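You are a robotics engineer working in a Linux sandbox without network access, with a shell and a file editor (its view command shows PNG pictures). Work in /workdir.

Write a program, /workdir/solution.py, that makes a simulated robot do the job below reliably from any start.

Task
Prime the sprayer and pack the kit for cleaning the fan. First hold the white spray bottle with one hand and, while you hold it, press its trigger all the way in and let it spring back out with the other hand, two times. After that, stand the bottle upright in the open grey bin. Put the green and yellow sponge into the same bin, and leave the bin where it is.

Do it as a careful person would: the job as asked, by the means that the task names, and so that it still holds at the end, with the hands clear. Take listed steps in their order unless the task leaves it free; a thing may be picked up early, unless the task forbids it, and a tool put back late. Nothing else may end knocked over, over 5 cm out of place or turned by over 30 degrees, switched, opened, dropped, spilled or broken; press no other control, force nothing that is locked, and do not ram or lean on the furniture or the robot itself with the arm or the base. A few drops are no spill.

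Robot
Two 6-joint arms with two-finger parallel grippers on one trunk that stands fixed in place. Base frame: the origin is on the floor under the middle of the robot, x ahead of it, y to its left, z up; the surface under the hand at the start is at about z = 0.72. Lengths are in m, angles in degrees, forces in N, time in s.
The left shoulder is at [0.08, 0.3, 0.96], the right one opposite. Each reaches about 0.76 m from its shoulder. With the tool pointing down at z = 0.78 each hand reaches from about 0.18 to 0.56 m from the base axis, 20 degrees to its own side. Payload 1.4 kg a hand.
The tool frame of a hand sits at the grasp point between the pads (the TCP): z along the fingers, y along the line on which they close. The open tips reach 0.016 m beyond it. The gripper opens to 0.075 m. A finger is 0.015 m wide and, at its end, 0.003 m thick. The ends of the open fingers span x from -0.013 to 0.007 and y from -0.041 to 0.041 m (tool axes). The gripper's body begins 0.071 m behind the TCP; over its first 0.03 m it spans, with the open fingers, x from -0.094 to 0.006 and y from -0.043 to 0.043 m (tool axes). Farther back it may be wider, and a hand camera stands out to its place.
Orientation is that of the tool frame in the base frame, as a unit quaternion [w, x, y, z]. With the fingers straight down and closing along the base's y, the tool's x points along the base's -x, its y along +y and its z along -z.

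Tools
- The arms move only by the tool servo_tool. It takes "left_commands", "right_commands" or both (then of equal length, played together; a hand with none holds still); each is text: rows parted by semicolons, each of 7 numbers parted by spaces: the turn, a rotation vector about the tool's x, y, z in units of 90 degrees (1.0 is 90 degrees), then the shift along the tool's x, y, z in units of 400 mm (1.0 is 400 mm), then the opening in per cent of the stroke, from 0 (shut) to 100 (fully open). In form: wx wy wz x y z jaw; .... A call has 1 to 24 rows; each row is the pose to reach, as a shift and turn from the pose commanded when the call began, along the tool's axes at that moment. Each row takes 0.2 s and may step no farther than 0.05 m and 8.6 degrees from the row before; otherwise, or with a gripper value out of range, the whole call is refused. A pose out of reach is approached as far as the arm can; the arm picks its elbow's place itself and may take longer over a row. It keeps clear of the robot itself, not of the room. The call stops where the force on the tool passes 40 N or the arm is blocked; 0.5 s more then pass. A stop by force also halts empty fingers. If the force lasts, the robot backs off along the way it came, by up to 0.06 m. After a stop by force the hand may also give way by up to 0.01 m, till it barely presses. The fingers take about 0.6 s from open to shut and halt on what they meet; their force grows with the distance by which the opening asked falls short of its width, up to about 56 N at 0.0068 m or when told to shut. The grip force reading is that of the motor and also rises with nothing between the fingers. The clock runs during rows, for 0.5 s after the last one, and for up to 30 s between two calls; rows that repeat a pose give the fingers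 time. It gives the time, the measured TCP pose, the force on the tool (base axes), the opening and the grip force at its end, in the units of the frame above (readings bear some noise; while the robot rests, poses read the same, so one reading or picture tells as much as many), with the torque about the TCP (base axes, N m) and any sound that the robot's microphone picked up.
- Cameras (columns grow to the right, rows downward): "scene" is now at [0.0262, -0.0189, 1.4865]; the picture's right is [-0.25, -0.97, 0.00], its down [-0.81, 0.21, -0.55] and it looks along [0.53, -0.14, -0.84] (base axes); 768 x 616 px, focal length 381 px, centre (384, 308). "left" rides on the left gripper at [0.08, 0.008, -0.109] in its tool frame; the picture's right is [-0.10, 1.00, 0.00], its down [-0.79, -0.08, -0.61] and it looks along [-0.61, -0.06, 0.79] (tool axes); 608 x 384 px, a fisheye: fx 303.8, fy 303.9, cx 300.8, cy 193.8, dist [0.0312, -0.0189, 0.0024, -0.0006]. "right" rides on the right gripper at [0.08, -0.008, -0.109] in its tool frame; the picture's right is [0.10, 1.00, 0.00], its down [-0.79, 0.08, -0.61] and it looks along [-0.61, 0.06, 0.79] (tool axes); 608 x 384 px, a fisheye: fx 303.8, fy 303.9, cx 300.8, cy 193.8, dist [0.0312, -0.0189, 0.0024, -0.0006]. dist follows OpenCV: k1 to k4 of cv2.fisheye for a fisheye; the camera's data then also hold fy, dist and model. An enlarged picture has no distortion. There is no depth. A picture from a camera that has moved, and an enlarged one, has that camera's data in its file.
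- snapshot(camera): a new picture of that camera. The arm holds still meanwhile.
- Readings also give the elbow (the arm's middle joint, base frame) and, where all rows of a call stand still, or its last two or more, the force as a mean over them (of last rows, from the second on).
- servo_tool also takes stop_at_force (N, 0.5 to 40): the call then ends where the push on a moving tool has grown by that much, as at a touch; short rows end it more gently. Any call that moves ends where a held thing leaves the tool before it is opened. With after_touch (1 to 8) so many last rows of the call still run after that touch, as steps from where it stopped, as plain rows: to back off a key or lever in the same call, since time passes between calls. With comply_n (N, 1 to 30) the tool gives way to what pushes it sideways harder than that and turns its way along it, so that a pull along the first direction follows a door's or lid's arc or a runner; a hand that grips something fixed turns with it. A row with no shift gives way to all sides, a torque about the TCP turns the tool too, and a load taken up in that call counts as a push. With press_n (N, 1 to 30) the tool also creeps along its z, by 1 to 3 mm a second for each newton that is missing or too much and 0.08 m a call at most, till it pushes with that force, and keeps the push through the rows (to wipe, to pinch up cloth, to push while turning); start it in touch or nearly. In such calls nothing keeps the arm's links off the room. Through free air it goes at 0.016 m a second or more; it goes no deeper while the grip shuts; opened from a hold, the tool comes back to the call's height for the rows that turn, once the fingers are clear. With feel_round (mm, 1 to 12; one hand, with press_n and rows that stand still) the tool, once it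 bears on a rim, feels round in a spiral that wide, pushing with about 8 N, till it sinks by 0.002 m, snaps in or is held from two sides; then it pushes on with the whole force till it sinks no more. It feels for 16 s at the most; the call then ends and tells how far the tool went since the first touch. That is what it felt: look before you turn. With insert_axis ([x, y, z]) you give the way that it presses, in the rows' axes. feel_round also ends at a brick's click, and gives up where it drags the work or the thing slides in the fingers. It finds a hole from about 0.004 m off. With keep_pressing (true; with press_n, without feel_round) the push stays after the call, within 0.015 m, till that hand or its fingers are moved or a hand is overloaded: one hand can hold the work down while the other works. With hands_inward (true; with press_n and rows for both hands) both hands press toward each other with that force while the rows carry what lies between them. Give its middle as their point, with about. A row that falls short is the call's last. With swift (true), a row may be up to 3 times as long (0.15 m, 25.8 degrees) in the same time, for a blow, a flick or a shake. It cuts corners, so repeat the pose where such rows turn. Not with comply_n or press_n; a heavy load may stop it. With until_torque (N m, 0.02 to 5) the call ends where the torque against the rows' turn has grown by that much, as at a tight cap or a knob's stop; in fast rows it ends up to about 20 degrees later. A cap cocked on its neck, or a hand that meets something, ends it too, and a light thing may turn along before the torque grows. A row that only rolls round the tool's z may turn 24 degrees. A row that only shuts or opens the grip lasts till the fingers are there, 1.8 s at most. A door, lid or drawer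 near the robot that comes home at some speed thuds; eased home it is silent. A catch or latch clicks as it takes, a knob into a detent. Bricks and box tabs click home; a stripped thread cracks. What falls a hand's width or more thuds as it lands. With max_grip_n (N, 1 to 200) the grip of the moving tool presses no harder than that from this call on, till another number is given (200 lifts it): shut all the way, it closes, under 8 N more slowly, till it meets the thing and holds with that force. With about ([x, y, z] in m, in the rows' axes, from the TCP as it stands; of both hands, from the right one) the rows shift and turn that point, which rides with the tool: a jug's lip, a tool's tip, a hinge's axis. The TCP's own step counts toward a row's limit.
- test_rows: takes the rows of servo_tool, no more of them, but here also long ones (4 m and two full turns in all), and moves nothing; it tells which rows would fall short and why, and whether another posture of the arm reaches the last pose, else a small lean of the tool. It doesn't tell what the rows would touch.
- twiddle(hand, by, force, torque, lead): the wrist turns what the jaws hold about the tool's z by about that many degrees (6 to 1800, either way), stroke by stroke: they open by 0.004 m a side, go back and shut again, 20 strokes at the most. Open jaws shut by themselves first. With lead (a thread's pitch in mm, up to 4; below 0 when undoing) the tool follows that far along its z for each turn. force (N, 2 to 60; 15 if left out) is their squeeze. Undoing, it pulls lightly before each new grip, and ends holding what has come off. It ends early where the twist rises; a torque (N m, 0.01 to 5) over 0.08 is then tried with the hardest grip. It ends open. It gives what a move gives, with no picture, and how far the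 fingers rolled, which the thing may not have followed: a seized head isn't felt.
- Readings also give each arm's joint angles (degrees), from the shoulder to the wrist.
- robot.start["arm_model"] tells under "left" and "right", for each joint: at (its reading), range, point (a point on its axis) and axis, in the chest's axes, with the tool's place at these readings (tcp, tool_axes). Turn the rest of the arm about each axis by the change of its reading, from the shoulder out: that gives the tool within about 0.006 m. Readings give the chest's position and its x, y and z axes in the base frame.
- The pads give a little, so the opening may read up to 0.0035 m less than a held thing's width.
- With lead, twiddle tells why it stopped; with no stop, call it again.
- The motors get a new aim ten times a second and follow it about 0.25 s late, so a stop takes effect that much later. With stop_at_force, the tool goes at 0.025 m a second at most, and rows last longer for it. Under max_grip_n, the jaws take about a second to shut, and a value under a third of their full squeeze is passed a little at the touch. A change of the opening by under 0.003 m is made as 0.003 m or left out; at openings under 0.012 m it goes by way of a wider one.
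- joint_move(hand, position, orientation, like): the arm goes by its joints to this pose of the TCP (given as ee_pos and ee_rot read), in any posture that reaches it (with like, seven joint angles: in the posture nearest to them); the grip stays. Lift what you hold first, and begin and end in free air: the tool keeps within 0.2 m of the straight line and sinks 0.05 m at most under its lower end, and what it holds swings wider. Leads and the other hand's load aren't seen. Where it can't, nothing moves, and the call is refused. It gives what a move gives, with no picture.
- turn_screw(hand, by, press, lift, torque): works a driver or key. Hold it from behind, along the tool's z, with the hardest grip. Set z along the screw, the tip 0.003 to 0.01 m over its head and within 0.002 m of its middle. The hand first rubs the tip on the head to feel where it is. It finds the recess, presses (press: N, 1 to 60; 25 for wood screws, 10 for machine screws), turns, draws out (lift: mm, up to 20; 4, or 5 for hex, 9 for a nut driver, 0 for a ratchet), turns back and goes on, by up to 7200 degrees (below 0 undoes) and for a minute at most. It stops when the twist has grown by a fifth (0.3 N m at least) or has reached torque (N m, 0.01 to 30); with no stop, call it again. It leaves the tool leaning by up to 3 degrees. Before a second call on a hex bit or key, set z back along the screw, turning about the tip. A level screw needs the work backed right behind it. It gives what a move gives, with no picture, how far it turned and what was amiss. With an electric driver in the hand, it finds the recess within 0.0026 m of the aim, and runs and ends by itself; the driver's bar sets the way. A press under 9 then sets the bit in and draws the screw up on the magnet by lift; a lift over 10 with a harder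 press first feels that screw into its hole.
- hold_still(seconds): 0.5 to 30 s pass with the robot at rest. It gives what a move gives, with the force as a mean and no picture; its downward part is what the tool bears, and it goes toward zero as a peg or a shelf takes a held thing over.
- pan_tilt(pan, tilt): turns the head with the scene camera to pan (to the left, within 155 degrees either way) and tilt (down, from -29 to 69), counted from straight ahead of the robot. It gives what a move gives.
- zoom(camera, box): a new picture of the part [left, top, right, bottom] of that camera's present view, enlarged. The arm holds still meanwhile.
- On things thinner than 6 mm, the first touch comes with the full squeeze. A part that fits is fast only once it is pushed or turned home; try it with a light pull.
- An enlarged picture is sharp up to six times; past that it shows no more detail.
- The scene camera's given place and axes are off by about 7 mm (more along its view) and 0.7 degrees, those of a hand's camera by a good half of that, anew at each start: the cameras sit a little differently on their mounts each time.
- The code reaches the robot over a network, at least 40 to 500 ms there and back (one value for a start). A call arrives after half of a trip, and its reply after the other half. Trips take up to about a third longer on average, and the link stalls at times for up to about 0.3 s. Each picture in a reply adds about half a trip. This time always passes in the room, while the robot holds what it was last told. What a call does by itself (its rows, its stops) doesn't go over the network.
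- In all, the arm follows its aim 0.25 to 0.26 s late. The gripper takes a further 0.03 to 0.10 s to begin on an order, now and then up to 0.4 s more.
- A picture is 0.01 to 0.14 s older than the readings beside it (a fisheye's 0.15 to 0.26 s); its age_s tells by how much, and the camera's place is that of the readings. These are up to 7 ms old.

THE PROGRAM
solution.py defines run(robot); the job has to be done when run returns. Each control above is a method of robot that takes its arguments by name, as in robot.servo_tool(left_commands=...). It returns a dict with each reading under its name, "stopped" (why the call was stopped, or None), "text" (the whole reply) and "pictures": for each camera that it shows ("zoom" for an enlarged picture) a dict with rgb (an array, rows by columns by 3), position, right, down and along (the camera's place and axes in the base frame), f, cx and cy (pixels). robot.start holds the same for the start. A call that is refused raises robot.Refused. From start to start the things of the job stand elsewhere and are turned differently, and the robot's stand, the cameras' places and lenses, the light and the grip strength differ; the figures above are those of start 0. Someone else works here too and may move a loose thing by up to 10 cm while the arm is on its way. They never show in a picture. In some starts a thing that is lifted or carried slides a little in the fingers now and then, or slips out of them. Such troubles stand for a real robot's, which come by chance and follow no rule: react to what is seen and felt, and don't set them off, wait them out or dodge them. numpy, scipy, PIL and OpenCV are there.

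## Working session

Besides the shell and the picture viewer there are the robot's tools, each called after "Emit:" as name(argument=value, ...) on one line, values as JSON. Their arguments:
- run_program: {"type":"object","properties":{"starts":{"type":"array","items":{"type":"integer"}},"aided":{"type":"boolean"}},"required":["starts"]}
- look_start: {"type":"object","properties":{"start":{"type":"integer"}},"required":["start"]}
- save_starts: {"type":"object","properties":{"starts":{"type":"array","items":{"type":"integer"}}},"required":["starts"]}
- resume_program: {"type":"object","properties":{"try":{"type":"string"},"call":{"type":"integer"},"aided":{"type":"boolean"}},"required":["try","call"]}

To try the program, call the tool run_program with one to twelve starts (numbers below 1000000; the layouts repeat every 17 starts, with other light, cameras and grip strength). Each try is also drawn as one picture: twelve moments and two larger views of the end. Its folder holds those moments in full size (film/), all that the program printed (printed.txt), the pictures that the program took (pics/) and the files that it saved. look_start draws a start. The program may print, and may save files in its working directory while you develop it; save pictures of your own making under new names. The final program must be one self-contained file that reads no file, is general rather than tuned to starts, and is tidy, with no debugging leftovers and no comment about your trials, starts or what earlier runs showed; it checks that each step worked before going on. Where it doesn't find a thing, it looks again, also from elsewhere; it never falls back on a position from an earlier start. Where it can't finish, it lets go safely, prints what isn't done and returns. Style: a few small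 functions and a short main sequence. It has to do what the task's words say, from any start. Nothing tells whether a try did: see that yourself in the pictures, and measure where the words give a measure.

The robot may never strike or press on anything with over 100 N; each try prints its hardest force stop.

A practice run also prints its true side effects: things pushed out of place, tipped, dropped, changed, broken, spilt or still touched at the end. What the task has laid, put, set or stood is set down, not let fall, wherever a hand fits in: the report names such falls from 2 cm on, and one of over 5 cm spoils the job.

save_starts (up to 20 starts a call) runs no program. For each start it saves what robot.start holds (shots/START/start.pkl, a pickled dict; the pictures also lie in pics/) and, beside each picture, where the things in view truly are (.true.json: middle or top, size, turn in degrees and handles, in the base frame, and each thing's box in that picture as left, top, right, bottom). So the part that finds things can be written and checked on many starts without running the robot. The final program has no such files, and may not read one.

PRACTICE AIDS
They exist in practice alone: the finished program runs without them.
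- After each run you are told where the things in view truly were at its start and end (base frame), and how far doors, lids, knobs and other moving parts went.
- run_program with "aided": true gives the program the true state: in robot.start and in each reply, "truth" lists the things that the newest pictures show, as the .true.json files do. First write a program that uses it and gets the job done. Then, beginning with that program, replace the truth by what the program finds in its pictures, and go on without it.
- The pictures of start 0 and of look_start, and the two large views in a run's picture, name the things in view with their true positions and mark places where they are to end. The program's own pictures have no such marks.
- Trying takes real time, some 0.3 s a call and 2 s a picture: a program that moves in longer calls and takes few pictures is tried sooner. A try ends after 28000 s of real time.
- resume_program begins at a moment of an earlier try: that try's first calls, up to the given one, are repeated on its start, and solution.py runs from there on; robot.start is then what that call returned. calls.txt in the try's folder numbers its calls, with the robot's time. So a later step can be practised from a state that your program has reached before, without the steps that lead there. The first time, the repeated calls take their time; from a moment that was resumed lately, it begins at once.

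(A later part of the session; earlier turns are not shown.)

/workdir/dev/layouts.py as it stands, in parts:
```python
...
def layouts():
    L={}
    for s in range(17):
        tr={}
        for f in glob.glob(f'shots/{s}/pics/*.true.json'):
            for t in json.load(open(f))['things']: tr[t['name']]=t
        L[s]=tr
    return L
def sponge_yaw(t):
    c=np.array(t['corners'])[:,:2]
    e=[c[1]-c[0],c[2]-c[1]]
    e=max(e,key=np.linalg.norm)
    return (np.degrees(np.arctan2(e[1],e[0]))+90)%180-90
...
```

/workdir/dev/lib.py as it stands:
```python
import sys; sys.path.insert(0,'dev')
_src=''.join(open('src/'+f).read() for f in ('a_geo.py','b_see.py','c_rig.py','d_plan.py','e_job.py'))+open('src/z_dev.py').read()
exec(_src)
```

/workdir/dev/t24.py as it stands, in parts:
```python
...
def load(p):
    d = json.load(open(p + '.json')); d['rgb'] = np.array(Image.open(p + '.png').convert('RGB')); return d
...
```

View /workdir/tmp/m.png

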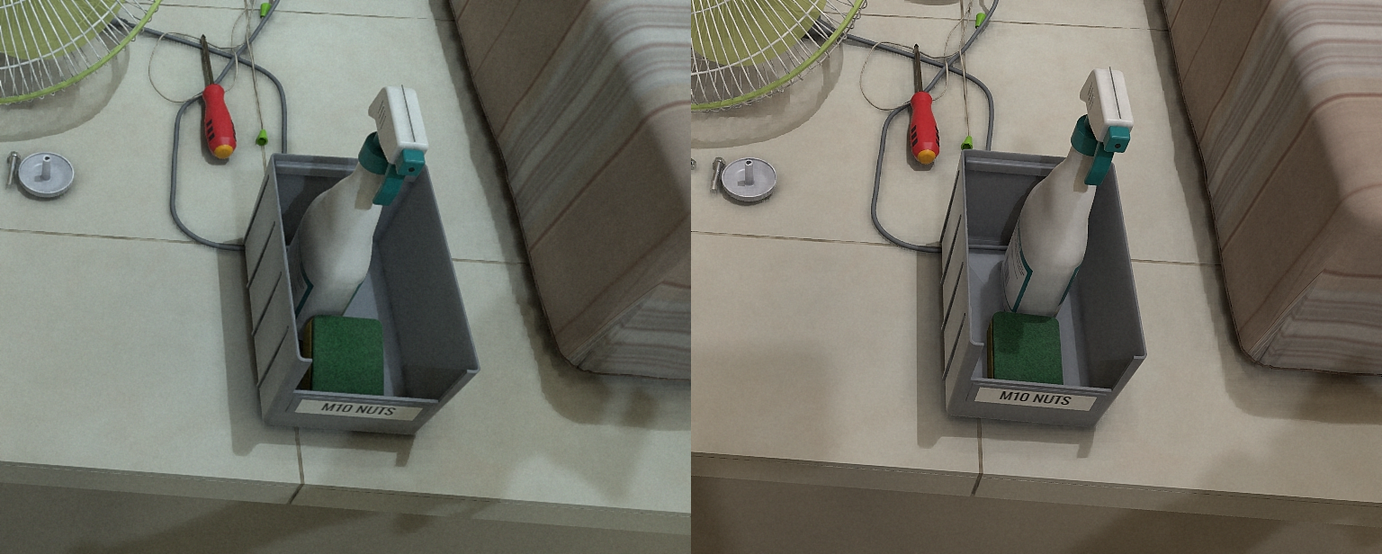

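Emit:
run_program(starts=[1003,20477,31415,58213,77012,123457,250001,314163,480020,600613,777778,999331])

```text
start 1003: the program ran to its end; ended at 253 s after 123 calls; force stops 0; side effects: none; picture: runs/045_start1003/film.png
truly, at the start (base frame, m): spray bottle middle [0.621, 0.105, 0.855], turned 15.0 degrees; spray bottle trigger middle [0.585, 0.096, 0.945], turned to -0.0 degrees (shut 0.0, open 20.0); parts bin middle [0.549, -0.34, 0.784], turned -90.0 degrees; sponge middle [0.431, -0.112, 0.736]; speed knob middle [0.726, -0.05, 0.737], turned -50.0 degrees
truly, at the end (base frame, m): spray bottle middle [0.59, -0.321, 0.86], turned 176.0 degrees; spray bottle trigger middle [0.624, -0.323, 0.951], turned to -0.0 degrees (shut 0.0, open 20.0); parts bin middle [0.548, -0.338, 0.783], turned -91.0 degrees; sponge middle [0.487, -0.326, 0.74]
truly, parts that move: spray bottle trigger turns from 0 (shut) to 20 (open) degrees: -0 at the start, -0 to 20 on the way, -0 at the end; fan rotor turns from 0 (shut) to 360 (open) degrees: 0 at the start, 0 to 0 on the way, 0 at the end; clamp screw turns from 0 (shut) to 1440 (open) degrees: 720 at the start, 720 to 720 on the way, 720 at the end
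Done: the sprayer is primed and stands in the bin with the sponge.

start 20477: the program ran to its end; ended at 244 s after 112 calls; force stops 0; side effects: none; picture: runs/045_start20477/film.png
truly, at the start (base frame, m): spray bottle middle [0.382, 0.317, 0.855], turned -71.0 degrees; spray bottle trigger middle [0.37, 0.352, 0.945], turned to -0.0 degrees (shut 0.0, open 20.0); parts bin middle [0.449, -0.14, 0.784], turned -90.0 degrees; sponge middle [0.37, 0.018, 0.736]; pivot nut middle [0.65, 0.221, 0.723], turned -70.0 degrees; pivot bolt middle [0.633, 0.189, 0.725], turned -93.0 degrees; speed knob middle [0.626, 0.15, 0.737], turned -50.0 degrees; front guard middle [0.843, 0.229, 0.93], turned 18.0 degrees; fan rotor middle [0.865, 0.228, 0.899], turned to 0.0 degrees (shut 0.0, open 360.0); cross-head screwdriver middle [0.775, -0.044, 0.733], turned 93.0 degrees
truly, at the end (base frame, m): spray bottle middle [0.485, -0.149, 0.86], turned 2.0 degrees; spray bottle trigger middle [0.448, -0.152, 0.95], turned to -0.0 degrees (shut 0.0, open 20.0); parts bin middle [0.45, -0.14, 0.783], turned -90.0 degrees; sponge middle [0.387, -0.144, 0.741]
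truly, parts that move: spray bottle trigger turns from 0 (shut) to 20 (open) degrees: -0 at the start, -0 to 20 on the way, -0 at the end; fan rotor turns from 0 (shut) to 360 (open) degrees: 0 at the start, 0 to 0 on the way, 0 at the end; clamp screw turns from 0 (shut) to 1440 (open) degrees: 720 at the start, 720 to 720 on the way, 720 at the end
Done: the sprayer is primed and stands in the bin with the sponge.

start 31415: the program ran to its end; ended at 252 s after 119 calls; force stops 0; side effects: none; picture: runs/045_start31415/film.png
truly, at the start (base frame, m): spray bottle middle [0.534, 0.121, 0.855], turned -134.0 degrees; spray bottle trigger middle [0.559, 0.147, 0.945], turned to -0.0 degrees (shut 0.0, open 20.0); parts bin middle [0.449, -0.29, 0.784], turned -90.0 degrees; sponge middle [0.375, 0.022, 0.736]; cross-head screwdriver middle [0.775, -0.194, 0.733], turned 93.0 degrees; pivot nut middle [0.65, 0.071, 0.723], turned -70.0 degrees; pivot bolt middle [0.633, 0.039, 0.725], turned -93.0 degrees; mains cord middle [0.75, -0.229, 0.732]; speed knob middle [0.626, 0.0, 0.737], turned -50.0 degrees
truly, at the end (base frame, m): spray bottle middle [0.494, -0.295, 0.862], turned 176.0 degrees; spray bottle trigger middle [0.525, -0.301, 0.954], turned to -0.0 degrees (shut 0.0, open 20.0); parts bin middle [0.45, -0.29, 0.783], turned -90.0 degrees; sponge middle [0.388, -0.292, 0.741]
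truly, parts that move: spray bottle trigger turns from 0 (shut) to 20 (open) degrees: -0 at the start, -0 to 20 on the way, -0 at the end; fan rotor turns from 0 (shut) to 360 (open) degrees: 0 at the start, 0 to 0 on the way, 0 at the end; clamp screw turns from 0 (shut) to 1440 (open) degrees: 720 at the start, 720 to 720 on the way, 720 at the end
Done: the sprayer is primed and stands in the bin with the sponge.

start 58213: the program ran to its end; ended at 296 s after 131 calls; force stops 0; side effects: none; picture: runs/045_start58213/film.png
truly, at the start (base frame, m): spray bottle middle [0.567, 0.289, 0.855], turned 27.0 degrees; spray bottle trigger middle [0.534, 0.272, 0.945], turned to -0.0 degrees (shut 0.0, open 20.0); parts bin middle [0.599, -0.19, 0.784], turned -90.0 degrees; sponge middle [0.502, 0.03, 0.736]
truly, at the end (base frame, m): spray bottle middle [0.631, -0.207, 0.859], turned 1.0 degrees; spray bottle trigger middle [0.594, -0.208, 0.949], turned to -0.0 degrees (shut 0.0, open 20.0); parts bin middle [0.599, -0.19, 0.782], turned -89.0 degrees; sponge middle [0.534, -0.192, 0.743]
truly, parts that move: spray bottle trigger turns from 0 (shut) to 20 (open) degrees: -0 at the start, -0 to 20 on the way, -0 at the end; fan rotor turns from 0 (shut) to 360 (open) degrees: 0 at the start, 0 to 0 on the way, 0 at the end
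Done: the sprayer is primed and stands in the bin with the sponge.

start 77012: the program ran to its end; ended at 275 s after 136 calls; force stops 0; side effects: none; picture: runs/045_start77012/film.png
truly, at the start (base frame, m): spray bottle middle [0.37, 0.361, 0.855], turned 100.0 degrees; spray bottle trigger middle [0.377, 0.324, 0.945], turned to -0.0 degrees (shut 0.0, open 20.0); parts bin middle [0.399, -0.14, 0.784], turned -90.0 degrees; sponge middle [0.31, 0.106, 0.736]; pivot nut middle [0.6, 0.221, 0.723], turned -70.0 degrees; pivot bolt middle [0.583, 0.189, 0.725], turned -93.0 degrees; speed knob middle [0.576, 0.15, 0.737], turned -50.0 degrees; cross-head screwdriver middle [0.725, -0.044, 0.733], turned 93.0 degrees; mains cord middle [0.7, -0.079, 0.732]; front guard middle [0.793, 0.229, 0.93], turned 18.0 degrees; fan rotor middle [0.815, 0.228, 0.899], turned to 0.0 degrees (shut 0.0, open 360.0)
truly, at the end (base frame, m): spray bottle middle [0.454, -0.129, 0.862], turned -179.0 degrees; spray bottle trigger middle [0.483, -0.13, 0.955], turned to -0.0 degrees (shut 0.0, open 20.0); parts bin middle [0.402, -0.14, 0.783], turned -90.0 degrees; sponge middle [0.343, -0.141, 0.74]
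truly, parts that move: spray bottle trigger turns from 0 (shut) to 20 (open) degrees: -0 at the start, -0 to 20 on the way, -0 at the end; fan rotor turns from 0 (shut) to 360 (open) degrees: 0 at the start, 0 to 0 on the way, 0 at the end
Done: the sprayer is primed and stands in the bin with the sponge.

start 123457: the program ran to its end; ended at 186 s after 94 calls; force stops 0; side effects: none; picture: runs/045_start123457/film.png
truly, at the start (base frame, m): spray bottle middle [0.57, 0.006, 0.855], turned -83.0 degrees; spray bottle trigger middle [0.565, 0.043, 0.945], turned to -0.0 degrees (shut 0.0, open 20.0); parts bin middle [0.549, -0.34, 0.784], turned -90.0 degrees; sponge middle [0.471, -0.113, 0.736]; speed knob middle [0.726, -0.05, 0.737], turned -50.0 degrees
truly, at the end (base frame, m): spray bottle middle [0.588, -0.347, 0.859], turned -179.0 degrees; spray bottle trigger middle [0.625, -0.347, 0.95], turned to -0.0 degrees (shut 0.0, open 20.0); parts bin middle [0.55, -0.34, 0.783], turned -90.0 degrees; sponge middle [0.486, -0.338, 0.741]
truly, parts that move: spray bottle trigger turns from 0 (shut) to 20 (open) degrees: -0 at the start, -0 to 20 on the way, -0 at the end; fan rotor turns from 0 (shut) to 360 (open) degrees: 0 at the start, 0 to 0 on the way, 0 at the end
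Done: the sprayer is primed and stands in the bin with the sponge.

start 250001: the program ran to its end; ended at 268 s after 119 calls; force stops 0; side effects: none; picture: runs/045_start250001/film.png
truly, at the start (base frame, m): spray bottle middle [0.534, 0.121, 0.855], turned -134.0 degrees; spray bottle trigger middle [0.559, 0.147, 0.945], turned to -0.0 degrees (shut 0.0, open 20.0); parts bin middle [0.449, -0.29, 0.784], turned -90.0 degrees; sponge middle [0.375, 0.022, 0.736]; cross-head screwdriver middle [0.775, -0.194, 0.733], turned 93.0 degrees; pivot nut middle [0.65, 0.071, 0.723], turned -70.0 degrees; pivot bolt middle [0.633, 0.039, 0.725], turned -93.0 degrees; mains cord middle [0.75, -0.229, 0.732]; speed knob middle [0.626, 0.0, 0.737], turned -50.0 degrees
truly, at the end (base frame, m): spray bottle middle [0.498, -0.281, 0.862], turned 178.0 degrees; spray bottle trigger middle [0.528, -0.283, 0.954], turned to -0.0 degrees (shut 0.0, open 20.0); parts bin middle [0.45, -0.29, 0.783], turned -90.0 degrees; sponge middle [0.395, -0.283, 0.741]
truly, parts that move: spray bottle trigger turns from 0 (shut) to 20 (open) degrees: -0 at the start, -0 to 20 on the way, -0 at the end; fan rotor turns from 0 (shut) to 360 (open) degrees: 0 at the start, 0 to 0 on the way, 0 at the end; swivel neck turns from -40 (shut) to 40 (open) degrees: -24.6 at the start, -24.6 to -24.6 on the way, -24.6 at the end
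Done: the sprayer is primed and stands in the bin with the sponge.

start 314163: the program ran to its end; ended at 198 s after 91 calls; force stops 0; side effects: none; picture: runs/045_start314163/film.png
truly, at the start (base frame, m): spray bottle middle [0.57, 0.006, 0.855], turned -83.0 degrees; spray bottle trigger middle [0.565, 0.043, 0.945], turned to -0.0 degrees (shut 0.0, open 20.0); parts bin middle [0.549, -0.34, 0.784], turned -90.0 degrees; sponge middle [0.471, -0.113, 0.736]; speed knob middle [0.726, -0.05, 0.737], turned -50.0 degrees
truly, at the end (base frame, m): spray bottle middle [0.593, -0.337, 0.859], turned -179.0 degrees; spray bottle trigger middle [0.63, -0.336, 0.949], turned to -0.0 degrees (shut 0.0, open 20.0); parts bin middle [0.55, -0.339, 0.782], turned -91.0 degrees; sponge middle [0.491, -0.331, 0.74]
truly, parts that move: spray bottle trigger turns from 0 (shut) to 20 (open) degrees: -0 at the start, -0 to 20 on the way, -0 at the end; fan rotor turns from 0 (shut) to 360 (open) degrees: 0 at the start, 0 to 0 on the way, 0 at the end
Done: the sprayer is primed and stands in the bin with the sponge.

start 480020: the program ran to its end; ended at 249 s after 122 calls; force stops 0; side effects: none; picture: runs/045_start480020/film.png
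truly, at the start (base frame, m): spray bottle middle [0.511, 0.343, 0.855], turned 68.0 degrees; spray bottle trigger middle [0.497, 0.309, 0.945], turned to -0.0 degrees (shut 0.0, open 20.0); parts bin middle [0.449, -0.19, 0.784], turned -90.0 degrees; sponge middle [0.352, 0.034, 0.736]; swing cord toggle middle [0.711, -0.15, 0.725], turned -98.0 degrees; pivot bolt middle [0.633, 0.139, 0.725], turned -93.0 degrees; pivot nut middle [0.65, 0.171, 0.723], turned -70.0 degrees; speed knob middle [0.626, 0.1, 0.737], turned -50.0 degrees; cross-head screwdriver middle [0.775, -0.094, 0.733], turned 93.0 degrees; mains cord middle [0.75, -0.129, 0.732]
truly, at the end (base frame, m): spray bottle middle [0.5, -0.189, 0.862], turned 179.0 degrees; spray bottle trigger middle [0.53, -0.191, 0.955], turned to -0.0 degrees (shut 0.0, open 20.0); parts bin middle [0.449, -0.19, 0.783], turned -90.0 degrees; sponge middle [0.4, -0.188, 0.741]
truly, parts that move: spray bottle trigger turns from 0 (shut) to 20 (open) degrees: -0 at the start, -0 to 20 on the way, -0 at the end; fan rotor turns from 0 (shut) to 360 (open) degrees: 0 at the start, 0 to 0 on the way, 0 at the end
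Done: the sprayer is primed and stands in the bin with the sponge.

start 600613: the program ran to its end; ended at 189 s after 89 calls; force stops 0; side effects: none; picture: runs/045_start600613/film.png
truly, at the start (base frame, m): spray bottle middle [0.57, 0.006, 0.855], turned -83.0 degrees; spray bottle trigger middle [0.565, 0.043, 0.945], turned to -0.0 degrees (shut 0.0, open 20.0); parts bin middle [0.549, -0.34, 0.784], turned -90.0 degrees; sponge middle [0.471, -0.113, 0.736]; speed knob middle [0.726, -0.05, 0.737], turned -50.0 degrees
truly, at the end (base frame, m): spray bottle middle [0.589, -0.336, 0.859], turned -180.0 degrees; spray bottle trigger middle [0.626, -0.335, 0.949], turned to -0.0 degrees (shut 0.0, open 20.0); parts bin middle [0.552, -0.335, 0.783], turned -91.0 degrees; sponge middle [0.487, -0.325, 0.741]
truly, parts that move: spray bottle trigger turns from 0 (shut) to 20 (open) degrees: -0 at the start, -0 to 20 on the way, -0 at the end; fan rotor turns from 0 (shut) to 360 (open) degrees: 0 at the start, 0 to 0 on the way, 0 at the end
Done: the sprayer is primed and stands in the bin with the sponge.

start 777778: the program ran to its end; ended at 174 s after 93 calls; force stops 0; side effects: none; picture: runs/045_start777778/film.png
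truly, at the start (base frame, m): spray bottle middle [0.59, 0.284, 0.855], turned 135.0 degrees; spray bottle trigger middle [0.616, 0.259, 0.945], turned to -0.0 degrees (shut 0.0, open 20.0); parts bin middle [0.499, -0.24, 0.784], turned -90.0 degrees; sponge middle [0.457, -0.015, 0.736]; pivot nut middle [0.7, 0.121, 0.723], turned -70.0 degrees; pivot bolt middle [0.683, 0.089, 0.725], turned -93.0 degrees; speed knob middle [0.676, 0.05, 0.737], turned -50.0 degrees; swing cord toggle middle [0.761, -0.2, 0.725], turned -98.0 degrees; cross-head screwdriver middle [0.825, -0.144, 0.733], turned 93.0 degrees; mains cord middle [0.8, -0.179, 0.732]
truly, at the end (base frame, m): spray bottle middle [0.541, -0.225, 0.859], turned 180.0 degrees; spray bottle trigger middle [0.577, -0.226, 0.949], turned to -0.0 degrees (shut 0.0, open 20.0); parts bin middle [0.501, -0.24, 0.783], turned -90.0 degrees; sponge middle [0.438, -0.24, 0.74]
truly, parts that move: spray bottle trigger turns from 0 (shut) to 20 (open) degrees: -0 at the start, -0 to 20 on the way, -0 at the end; fan rotor turns from 0 (shut) to 360 (open) degrees: 0 at the start, 0 to 0 on the way, 0 at the end
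Done: the sprayer is primed and stands in the bin with the sponge.

start 999331: the program ran to its end; ended at 187 s after 94 calls; force stops 0; side effects: none; picture: runs/045_start999331/film.png
truly, at the start (base frame, m): spray bottle middle [0.57, 0.006, 0.855], turned -83.0 degrees; spray bottle trigger middle [0.565, 0.043, 0.945], turned to -0.0 degrees (shut 0.0, open 20.0); parts bin middle [0.549, -0.34, 0.784], turned -90.0 degrees; sponge middle [0.471, -0.113, 0.736]; speed knob middle [0.726, -0.05, 0.737], turned -50.0 degrees
truly, at the end (base frame, m): spray bottle middle [0.592, -0.34, 0.859], turned 180.0 degrees; spray bottle trigger middle [0.629, -0.34, 0.949], turned to -0.0 degrees (shut 0.0, open 20.0); parts bin middle [0.551, -0.34, 0.782], turned -90.0 degrees; sponge middle [0.489, -0.337, 0.74]
truly, parts that move: spray bottle trigger turns from 0 (shut) to 20 (open) degrees: -0 at the start, -0 to 20 on the way, -0 at the end; fan rotor turns from 0 (shut) to 360 (open) degrees: 0 at the start, 0 to 0 on the way, 0 at the end
Done: the sprayer is primed and stands in the bin with the sponge.
```

```bash
cd /workdir && cat > dev/t33.py <<'EOF'
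exec(open('/workdir/dev/lib.py').read())
import glob,re
num=lambda s:np.array([float(x) for x in re.findall(r'-?\d+\.?\d*',s)])
br=lambda l:[num(x) for x in re.findall(r'\[([^\]]*)\]',l)]
rows=[]
for d in sorted(glob.glob('/workdir/runs/0*/log.pkl')):
    if d[14:17]<sys.argv[1]: continue
    L=pickle.load(open(d,'rb')); t={}; states=[]
    for l in L:
        for x in l.get('truth') or []: t[x['name']]=x
        if {'spray bottle','parts bin','spray bottle trigger'}<=set(t) and abs(t['spray bottle']['centre'][1]-t['parts bin']['centre'][1])<0.06: states.append((l,dict(t)))
    def foot(t):
        b,n,g=t['spray bottle'],t['parts bin'],t['spray bottle trigger']
        away=abs(b['yaw'])>90; s=1 if away else -1
        v=np.array(g['centre'])-b['centre']; lean=np.degrees(np.arctan2(v[0],v[2])-np.arctan2(s*0.0368,0.09))
        x=(b['centre'][0]-n['centre'][0])*1000-s*5.5
        return away,x-135*np.sin(np.radians(lean)),x+115*np.sin(np.radians(lean)),lean,(b['centre'][1]-n['centre'][1])*1000,b['centre'][2]
    dn=[k for k,(l,t) in enumerate(states) if l['right_width']>0.07 and l['hand']=='right' and t['spray bottle']['centre'][2]<0.868]
    if not dn: continue
    k=dn[0]; 
    if k<2: continue
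    l=states[k][0]; w,x,y,z=l['right_ee_rot']; pitch=np.degrees(np.arcsin(-Rotation.from_quat([x,y,z,w]).as_matrix()[2,2]))
    hang=[foot(t) for l,t in states[:k] if 0.872<t['spray bottle']['centre'][2]<0.91]
    if not hang: continue
    a,b,c=hang[-1],foot(states[min(k+1,len(states)-1)][1]),foot(states[-1][1])
    rows.append((a[0],a[1],'%s %s pitch %.0f binx %.2f | hanging foot %3.0f head %3.0f lean %4.1f y %3.0f | set foot %3.0f lean %4.1f | end foot %3.0f lean %4.1f y %3.0f sponge z %.3f'%(d[14:25],'away' if a[0] else 'near',pitch,t['parts bin']['centre'][0],*a[1:5],b[1],b[3],c[1],c[3],c[4],t['sponge']['centre'][2]),a[2],a[3]))
for r in sorted(rows): print(r[2])
for away in (0,1):
    R=np.array([(r[1],r[3],r[4]) for r in rows if r[0]==away]); print(away,len(R),R.mean(0),R.std(0))
EOF
python dev/t33.py 035
```

```text
035_start56 near pitch 30 binx 0.60 | hanging foot  13 head   5 lean -2.0 y   4 | set foot   8 lean  0.1 | end foot  34 lean  0.4 y -12 sponge z 0.748
035_start55 near pitch 45 binx 0.43 | hanging foot  22 head  36 lean  3.1 y  14 | set foot  31 lean  0.7 | end foot  38 lean  0.4 y  13 sponge z 0.744
036_start72 near pitch 45 binx 0.44 | hanging foot  25 head  33 lean  1.8 y   5 | set foot  36 lean  0.7 | end foot  40 lean  0.1 y   8 sponge z 0.747
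036_start73 near pitch 30 binx 0.60 | hanging foot  29 head  28 lean -0.1 y  -8 | set foot  27 lean -0.1 | end foot  43 lean -0.1 y -20 sponge z 0.743
042_start83 near pitch 45 binx 0.45 | hanging foot  29 head  32 lean  0.7 y   5 | set foot  28 lean -0.1 | end foot  40 lean -0.1 y  -1 sponge z 0.740
036_start66 near pitch 45 binx 0.44 | hanging foot  30 head  33 lean  0.7 y   4 | set foot  30 lean -0.1 | end foot  36 lean  0.4 y   0 sponge z 0.742
042_start77 near pitch 35 binx 0.45 | hanging foot  31 head  30 lean -0.1 y   4 | set foot  26 lean  0.4 | end foot  42 lean -0.1 y  -4 sponge z 0.741
035_start60 near pitch 45 binx 0.44 | hanging foot  34 head  36 lean  0.4 y   8 | set foot  34 lean  0.4 | end foot  37 lean  0.4 y   1 sponge z 0.741
035_start63 near pitch 45 binx 0.50 | hanging foot  37 head  33 lean -0.9 y   6 | set foot  31 lean -0.1 | end foot  38 lean -0.1 y   0 sponge z 0.746
042_start70 near pitch 40 binx 0.40 | hanging foot  38 head  20 lean -4.1 y   4 | set foot  41 lean  0.1 | end foot  41 lean  0.1 y   5 sponge z 0.741
035_start61 near pitch 45 binx 0.55 | hanging foot  40 head  34 lean -1.4 y  -5 | set foot  38 lean  0.1 | end foot  39 lean  0.1 y  -6 sponge z 0.741
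035_start57 near pitch 45 binx 0.45 | hanging foot  41 head  40 lean -0.1 y   4 | set foot  41 lean -0.1 | end foot  42 lean -0.1 y   5 sponge z 0.740
042_start78 near pitch 35 binx 0.55 | hanging foot  41 head  43 lean  0.4 y  -7 | set foot  40 lean -0.1 | end foot  41 lean -0.1 y -10 sponge z 0.741
036_start70 near pitch 40 binx 0.40 | hanging foot  42 head  22 lean -4.6 y   2 | set foot  49 lean -2.7 | end foot  49 lean -2.0 y   4 sponge z 0.743
042_start76 near pitch 45 binx 0.45 | hanging foot  42 head  44 lean  0.4 y  -9 | set foot  43 lean  0.1 | end foot  42 lean  0.4 y -10 sponge z 0.740
035_start52 near pitch 45 binx 0.55 | hanging foot  43 head  35 lean -2.0 y   8 | set foot  35 lean  0.4 | end foot  35 lean  0.4 y  12 sponge z 0.743
035_start58 near pitch 40 binx 0.55 | hanging foot  45 head  39 lean -1.4 y -12 | set foot  41 lean -0.1 | end foot  39 lean  0.4 y -13 sponge z 0.741
036_start74 near pitch 45 binx 0.45 | hanging foot  45 head  42 lean -0.7 y   1 | set foot  44 lean -0.7 | end foot  45 lean -0.7 y  -2 sponge z 0.741
036_start69 near pitch 45 binx 0.55 | hanging foot  46 head  38 lean -2.0 y  11 | set foot  45 lean -1.4 | end foot  45 lean -1.4 y  14 sponge z 0.741
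036_start64 near pitch 45 binx 0.45 | hanging foot  47 head  29 lean -4.1 y  -2 | set foot  46 lean -1.2 | end foot  46 lean -1.2 y  -6 sponge z 0.741
036_start75 near pitch 40 binx 0.55 | hanging foot  48 head  37 lean -2.5 y  -7 | set foot  49 lean -2.0 | end foot  50 lean -2.0 y  -9 sponge z 0.741
036_start65 near pitch 45 binx 0.45 | hanging foot  52 head  44 lean -2.0 y -18 | set foot  47 lean -0.7 | end foot  49 lean -1.2 y -18 sponge z 0.741
036_start71 away pitch 45 binx 0.55 | hanging foot  27 head  11 lean -3.6 y  -2 | set foot  35 lean -0.4 | end foot  35 lean -0.4 y  -9 sponge z 0.740
042_start71 away pitch 44 binx 0.55 | hanging foot  31 head  15 lean -3.6 y  -4 | set foot  32 lean  0.1 | end foot  32 lean  0.1 y -13 sponge z 0.741
035_start54 away pitch 40 binx 0.55 | hanging foot  32 head  24 lean -1.8 y   2 | set foot  28 lean  0.1 | end foot  39 lean  0.1 y  -4 sponge z 0.740
042_start80 away pitch 40 binx 0.50 | hanging foot  33 head  28 lean -1.2 y   7 | set foot  37 lean  0.1 | end foot  39 lean -0.4 y   3 sponge z 0.740
042_start85 away pitch 45 binx 0.55 | hanging foot  34 head  24 lean -2.3 y   6 | set foot  29 lean -0.4 | end foot  31 lean -0.4 y   6 sponge z 0.746
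042_start81 away pitch 45 binx 0.45 | hanging foot  37 head  34 lean -0.7 y  11 | set foot  37 lean -0.1 | end foot  33 lean  0.1 y  16 sponge z 0.740
035_start62 away pitch 30 binx 0.50 | hanging foot  41 head  39 lean -0.4 y  18 | set foot  40 lean -2.0 | end foot  40 lean -2.0 y  21 sponge z 0.740
042_start79 away pitch 40 binx 0.50 | hanging foot  43 head  35 lean -1.8 y  -4 | set foot  33 lean  0.1 | end foot  38 lean  0.1 y  -1 sponge z 0.740
036_start68 away pitch 40 binx 0.55 | hanging foot  45 head  37 lean -1.8 y   8 | set foot  47 lean -4.2 | end foot  45 lean -3.6 y   8 sponge z 0.741
042_start82 away pitch 45 binx 0.45 | hanging foot  47 head  39 lean -1.8 y  22 | set foot  44 lean -3.6 | end foot  43 lean -3.1 y  22 sponge z 0.741
042_start84 away pitch 45 binx 0.45 | hanging foot  47 head  36 lean -2.5 y   0 | set foot  42 lean -1.8 | end foot  41 lean -1.8 y   1 sponge z 0.741
036_start67 away pitch 40 binx 0.45 | hanging foot  49 head  41 lean -2.0 y  -5 | set foot  49 lean -3.6 | end foot  51 lean -4.2 y  -4 sponge z 0.741
035_start59 away pitch 35 binx 0.45 | hanging foot  53 head  34 lean -4.4 y  11 | set foot  49 lean -4.2 | end foot  51 lean -4.2 y  15 sponge z 0.740
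035_start53 away pitch 45 binx 0.40 | hanging foot  57 head  34 lean -5.5 y  12 | set foot  58 lean -4.9 | end foot  56 lean -4.4 y  14 sponge z 0.741
0 22 [37.358 33.328 -0.924] [9.425 8.805 1.859]
1 14 [41.076 30.75  -2.368] [8.739 8.723 1.377]
```

```bash
cd /workdir && for f in dev/layouts.py dev/t24.py dev/t25.py dev/t26.py dev/t27.py dev/t29.py dev/t31.py; do echo "=== $f"; head -c 1500 $f; done; grep -l -i 'class Fake\|class Sim\|random' dev/*.py; nproc
```

```text
=== dev/layouts.py
import json,glob,numpy as np
def layouts():
    L={}
    for s in range(17):
        tr={}
        for f in glob.glob(f'shots/{s}/pics/*.true.json'):
            for t in json.load(open(f))['things']: tr[t['name']]=t
        L[s]=tr
    return L
def sponge_yaw(t):
    c=np.array(t['corners'])[:,:2]
    e=[c[1]-c[0],c[2]-c[1]]
    e=max(e,key=np.linalg.norm)
    return (np.degrees(np.arctan2(e[1],e[0]))+90)%180-90
if __name__=='__main__':
    for s,tr in layouts().items():
        def g(n):
            t=tr.get(n)
            if t is None: return '        none       '
            y=t['yaw'] if 'yaw' in t else sponge_yaw(t)
            if n=='spray bottle': y=(y+360)%360-180
            return '%6.3f %6.3f %5.0f'%(t['centre'][0],t['centre'][1],y)
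        print('%2d'%s,'bottle',g('spray bottle'),'| sponge',g('sponge'),'| bin',g('parts bin'), '| knob',g('speed knob'))
=== dev/t24.py
exec(open('dev/lib.py').read())
import glob, json, re, os
from PIL import Image
def load(p):
    d = json.load(open(p + '.json')); d['rgb'] = np.array(Image.open(p + '.png').convert('RGB')); return d
cases = []
for run_ in sorted(glob.glob('runs/03[12]_*')):
    lines = open(run_ + '/notes.txt').read().splitlines()
    ks = [k for k, l in enumerate(lines) if 'check bin' in l]
    if not ks: continue
    k = ks[0]; t = float(lines[k].split()[0])
    places = {}
    for l in lines[:k]:
        m = re.match(r'\s*[\d.]+ locate (\w+) \[\s*(\S+)\s+(\S+)\s*\] (\S+)', l)
        if m: places[m[1]] = frame([float(m[2]), float(m[3]), TABLE], rot('z', float(m[4])))
        m = re.match(r'\s*[\d.]+ prime at \[\s*(\S+)\s+(\S+)\s+(\S+)\s*\] (\S+)', l)
        if m: places['bottle'] = frame([float(m[1]), float(m[2]), TABLE], rot('z', float(m[4])))
    log = pickle.load(open(run_ + '/log.pkl', 'rb'))
    st = min(log, key=lambda s: abs(s['time_s'] - t))
    names = sorted(os.path.basename(p)[:-4] for p in glob.glob(run_ + '/pics/*.png'))
    kinds = [n.split('_')[1] for n in names]
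    js = [j for j in range(4, len(names) - 2) if kinds[j] == 'scene' and kinds[j + 1] == 'zoom' and kinds[j + 2] != 'zoom' and kinds[j-1] == 'left']
    cases.append((run_, places, st, load(run_ + '/pics/' + names[js[0] + 1])))
def ball(r):
    return r / 1000 * np.array([v / np.linalg.norm(v) for v in np.array(list(product((-1, 0, 1), repeat=3))) if v.any()])
def limb(chain, r):
    return [(np.vstack([ball(r) + === dev/t25.py
import json, glob, re, numpy as np, os
N = {'bottle': 'spray bottle', 'bin': 'parts bin', 'sponge': 'sponge'}
for run in sorted(glob.glob('runs/0[23]*_start*')):
    if not os.path.exists(run + '/notes.txt'): continue
    s = run.split('start')[1]
    truth = {}
    for f in glob.glob(f'shots/{s}/pics/*.true.json'):
        j = json.load(open(f))
        for t in (j if isinstance(j, list) else j.get('things', j.get('truth'))): truth[t['name']] = t
    if not truth: continue
    first = {}
    for l in open(run + '/notes.txt'):
        m = re.match(r'\s*[\d.]+ locate (\w+) \[\s*(\S+)\s+(\S+)\s*\] (\S+)', l)
        if m: first.setdefault(m[1], np.array([float(m[2]), float(m[3])]))
    print(run[5:], {k: int(1000 * np.linalg.norm(v - truth[N[k]]['centre'][:2])) for k, v in first.items() if N[k] in truth})
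=== dev/t26.py
import glob, os, json, sys, numpy as np, cv2
ims = []
for run in sorted(glob.glob('runs/035_*')):
    c = []
    for p in sorted(glob.glob(run + '/pics/*_right.json')):
        j = json.load(open(p)); c.append((p, j['position']))
    c = c[-6:]
    print(run, [(os.path.basename(p)[:3], np.round(q, 2).tolist()) for p, q in c][:2])
    ims.append(cv2.resize(cv2.imread(c[0][0][:-5] + '.png'), (456, 288)))
cv2.imwrite('tmp/m.png', np.vstack([np.hstack(ims[k:k + 3]) for k in range(0, 12, 3)]))
=== dev/t27.py
exec(open('/workdir/dev/lib.py').read())
import glob,re
num=lambda s:np.array([float(x) for x in re.findall(r'-?\d+\.?\d*',s)])
br=lambda l:[num(x) for x in re.findall(r'\[([^\]]*)\]',l)]
rows=[]; brow=[]
for d in sorted(glob.glob('/workdir/runs/0*/notes.txt')):
    if d[14:17]<sys.argv[1]: continue
    N=open(d).read().splitlines()
    idx=[i for i,l in enumerate(N) if 'carried right' in l and i+1<len(N) and 'truth sponge' in N[i+1] and br(l)[0][2]>0.785]
    ib=[i for i,l in enumerate(N) if 'open right' in l and i+1<len(N) and 'truth bottle' in N[i+1]]
    if not idx or not ib: continue
    i=idx[-1]; ib=ib[-1]
    sg=[l for l in N[:i] if 'sight right sponge' in l][-2:]
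    shift=br(sg[0])[0]+br(sg[1])[0]
    sg=[l for l in N[:i] if 'sight right bottle' in l][-2:]
    if len(sg) < 2: continue
    bshift=br(sg[0])[0]+br(sg[1])[0]
    b=[l for l in N[:i] if 'locate bin' in l][-1]; be=br(b)[1]; binp=br(b)[0]
    e=(np.array(br(N[i+1])[0])-br(N[i])[0])*1000
    lb=[l for l in N[:i] if 'locate bottle' in l][-1]
    sb0=(br(N[ib-2])[0][:2]-br(lb)[0])*1000
    ls=[l for l in N[:i] if 'locate sponge' in l][-1]
    hd=float(re.findall(r'\] (-?\d+) ',ls)[0]); hd=(hd+60)%180-60
    ideal=-(e[:2]+be[:2])
    rows.append(np.r_[ideal,shift,bshift,sb0,hd,br(ls)[0]-binp])
R=np.array(rows); print(len(R))
I,S,B,D=R[:,:2],R[:,2:5],R[:,5:8],R[:,8:10]
def rep(n,p):
    r=p-I; print('%-22s'%n,r.mean(0).round(1),r.std(0).round(1),np.abs(r-r.mean(0)).max(0).round())
rep('pick',S[:,:2]); rep('bpick=== dev/t29.py
import pickle, glob, numpy as np
for d in sorted(glob.glob('runs/0[23]*/log.pkl')):
    L = pickle.load(open(d, 'rb'))
    for a, b in zip(L, L[1:]):
        if b['stopped'] and 'left the tool' in b['stopped']:
            h = b['hand']
            print(d[5:17], h, b['stopped'][11:17], 'w', a[h + '_width'], '->', b[h + '_width'], 'F', a[h + '_grasp_force'], '->', b[h + '_grasp_force'],
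                  'moved', (1000 * (np.array(b[h + '_ee_pos']) - a[h + '_ee_pos'])).round(), [k for k in b if 'sound' in k or 'heard' in k], b.get('sound', ''))
=== dev/t31.py
exec(open('dev/lib.py').read())
import glob
C = np.array([0.085, 0, -0.12])
for d in sorted(glob.glob('runs/0[23]*/log.pkl')):
    L = pickle.load(open(d, 'rb'))
    b = [l['time_s'] for l in L if "robot's body" in l['text']]
    if b: print(d, b[:3], len(b))
dev/stale.py
2
```

```bash
cd /workdir && python - <<'EOF'
import sys; sys.path.insert(0,'dev')
from layouts import *
for s,tr in layouts().items():
    b,p,n=tr.get('spray bottle'),tr.get('sponge'),tr.get('parts bin')
    if not (b and p and n): print(s,'missing',list(tr)); continue
    o=np.array(n['centre'][:2])
    print('%2d bin %.2f %.2f | bottle rel %6.3f %6.3f yaw %4.0f abs %.2f %.2f| sponge rel %6.3f %6.3f yaw %4.0f abs %.2f %.2f | d %.3f'%(s,*o,*(b['centre'][:2]-o),b['yaw'],*b['centre'][:2],*(p['centre'][:2]-o),sponge_yaw(p),*p['centre'][:2],np.linalg.norm(np.subtract(b['centre'][:2],p['centre'][:2]))))
EOF
```

```text
 0 bin 0.55 -0.34 | bottle rel  0.072  0.445 yaw   15 abs 0.62 0.10| sponge rel -0.118  0.228 yaw  -82 abs 0.43 -0.11 | d 0.288
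 1 bin 0.55 -0.29 | bottle rel  0.001  0.439 yaw  161 abs 0.55 0.15| sponge rel -0.025  0.181 yaw  -45 abs 0.52 -0.11 | d 0.259
 2 bin 0.40 -0.14 | bottle rel -0.029  0.501 yaw  100 abs 0.37 0.36| sponge rel -0.089  0.246 yaw  -17 abs 0.31 0.11 | d 0.262
 3 bin 0.55 -0.34 | bottle rel  0.021  0.346 yaw  -83 abs 0.57 0.01| sponge rel -0.078  0.227 yaw  -61 abs 0.47 -0.11 | d 0.155
 4 bin 0.45 -0.24 | bottle rel  0.014  0.461 yaw   86 abs 0.46 0.22| sponge rel -0.088  0.314 yaw   65 abs 0.36 0.07 | d 0.179
 5 bin 0.60 -0.19 | bottle rel -0.032  0.479 yaw   27 abs 0.57 0.29| sponge rel -0.097  0.220 yaw   79 abs 0.50 0.03 | d 0.267
 6 bin 0.45 -0.24 | bottle rel -0.126  0.470 yaw   14 abs 0.32 0.23| sponge rel  0.010  0.328 yaw  -89 abs 0.46 0.09 | d 0.197
 7 bin 0.55 -0.14 | bottle rel -0.002  0.403 yaw   46 abs 0.55 0.26| sponge rel -0.004  0.261 yaw    4 abs 0.55 0.12 | d 0.142
 8 bin 0.45 -0.19 | bottle rel  0.062  0.533 yaw   68 abs 0.51 0.34| sponge rel -0.097  0.224 yaw  -24 abs 0.35 0.03 | d 0.348
 9 bin 0.45 -0.14 | bottle rel -0.067  0.457 yaw  -71 abs 0.38 0.32| sponge rel -0.079  0.158 yaw   29 abs 0.37 0.02 | d 0.299
10 bin 0.55 -0.19 | bottle rel -0.059  0.522 yaw   47 abs 0.49 0.33| sponge rel -0.058  0.192 yaw   45 abs 0.49 0.00 | d 0.330
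11 bin 0.50 -0.24 | bottle rel  0.091  0.524 yaw  135 abs 0.59 0.28| sponge rel -0.042  0.225 yaw  -13 abs 0.46 -0.01 | d 0.327
12 bin 0.50 -0.24 | bottle rel -0.010  0.372 yaw -107 abs 0.49 0.13| sponge rel -0.079  0.204 yaw   68 abs 0.42 -0.04 | d 0.182
13 bin 0.45 -0.29 | bottle rel -0.037  0.546 yaw  132 abs 0.41 0.26| sponge rel -0.115  0.172 yaw   69 abs 0.33 -0.12 | d 0.382
14 bin 0.45 -0.24 | bottle rel  0.015  0.348 yaw   46 abs 0.46 0.11| sponge rel -0.131  0.159 yaw  -76 abs 0.32 -0.08 | d 0.239
15 bin 0.45 -0.24 | bottle rel  0.021  0.394 yaw    8 abs 0.47 0.15| sponge rel  0.020  0.198 yaw  -12 abs 0.47 -0.04 | d 0.196
16 bin 0.45 -0.29 | bottle rel  0.085  0.411 yaw -134 abs 0.53 0.12| sponge rel -0.074  0.312 yaw  -25 abs 0.38 0.02 | d 0.187
```

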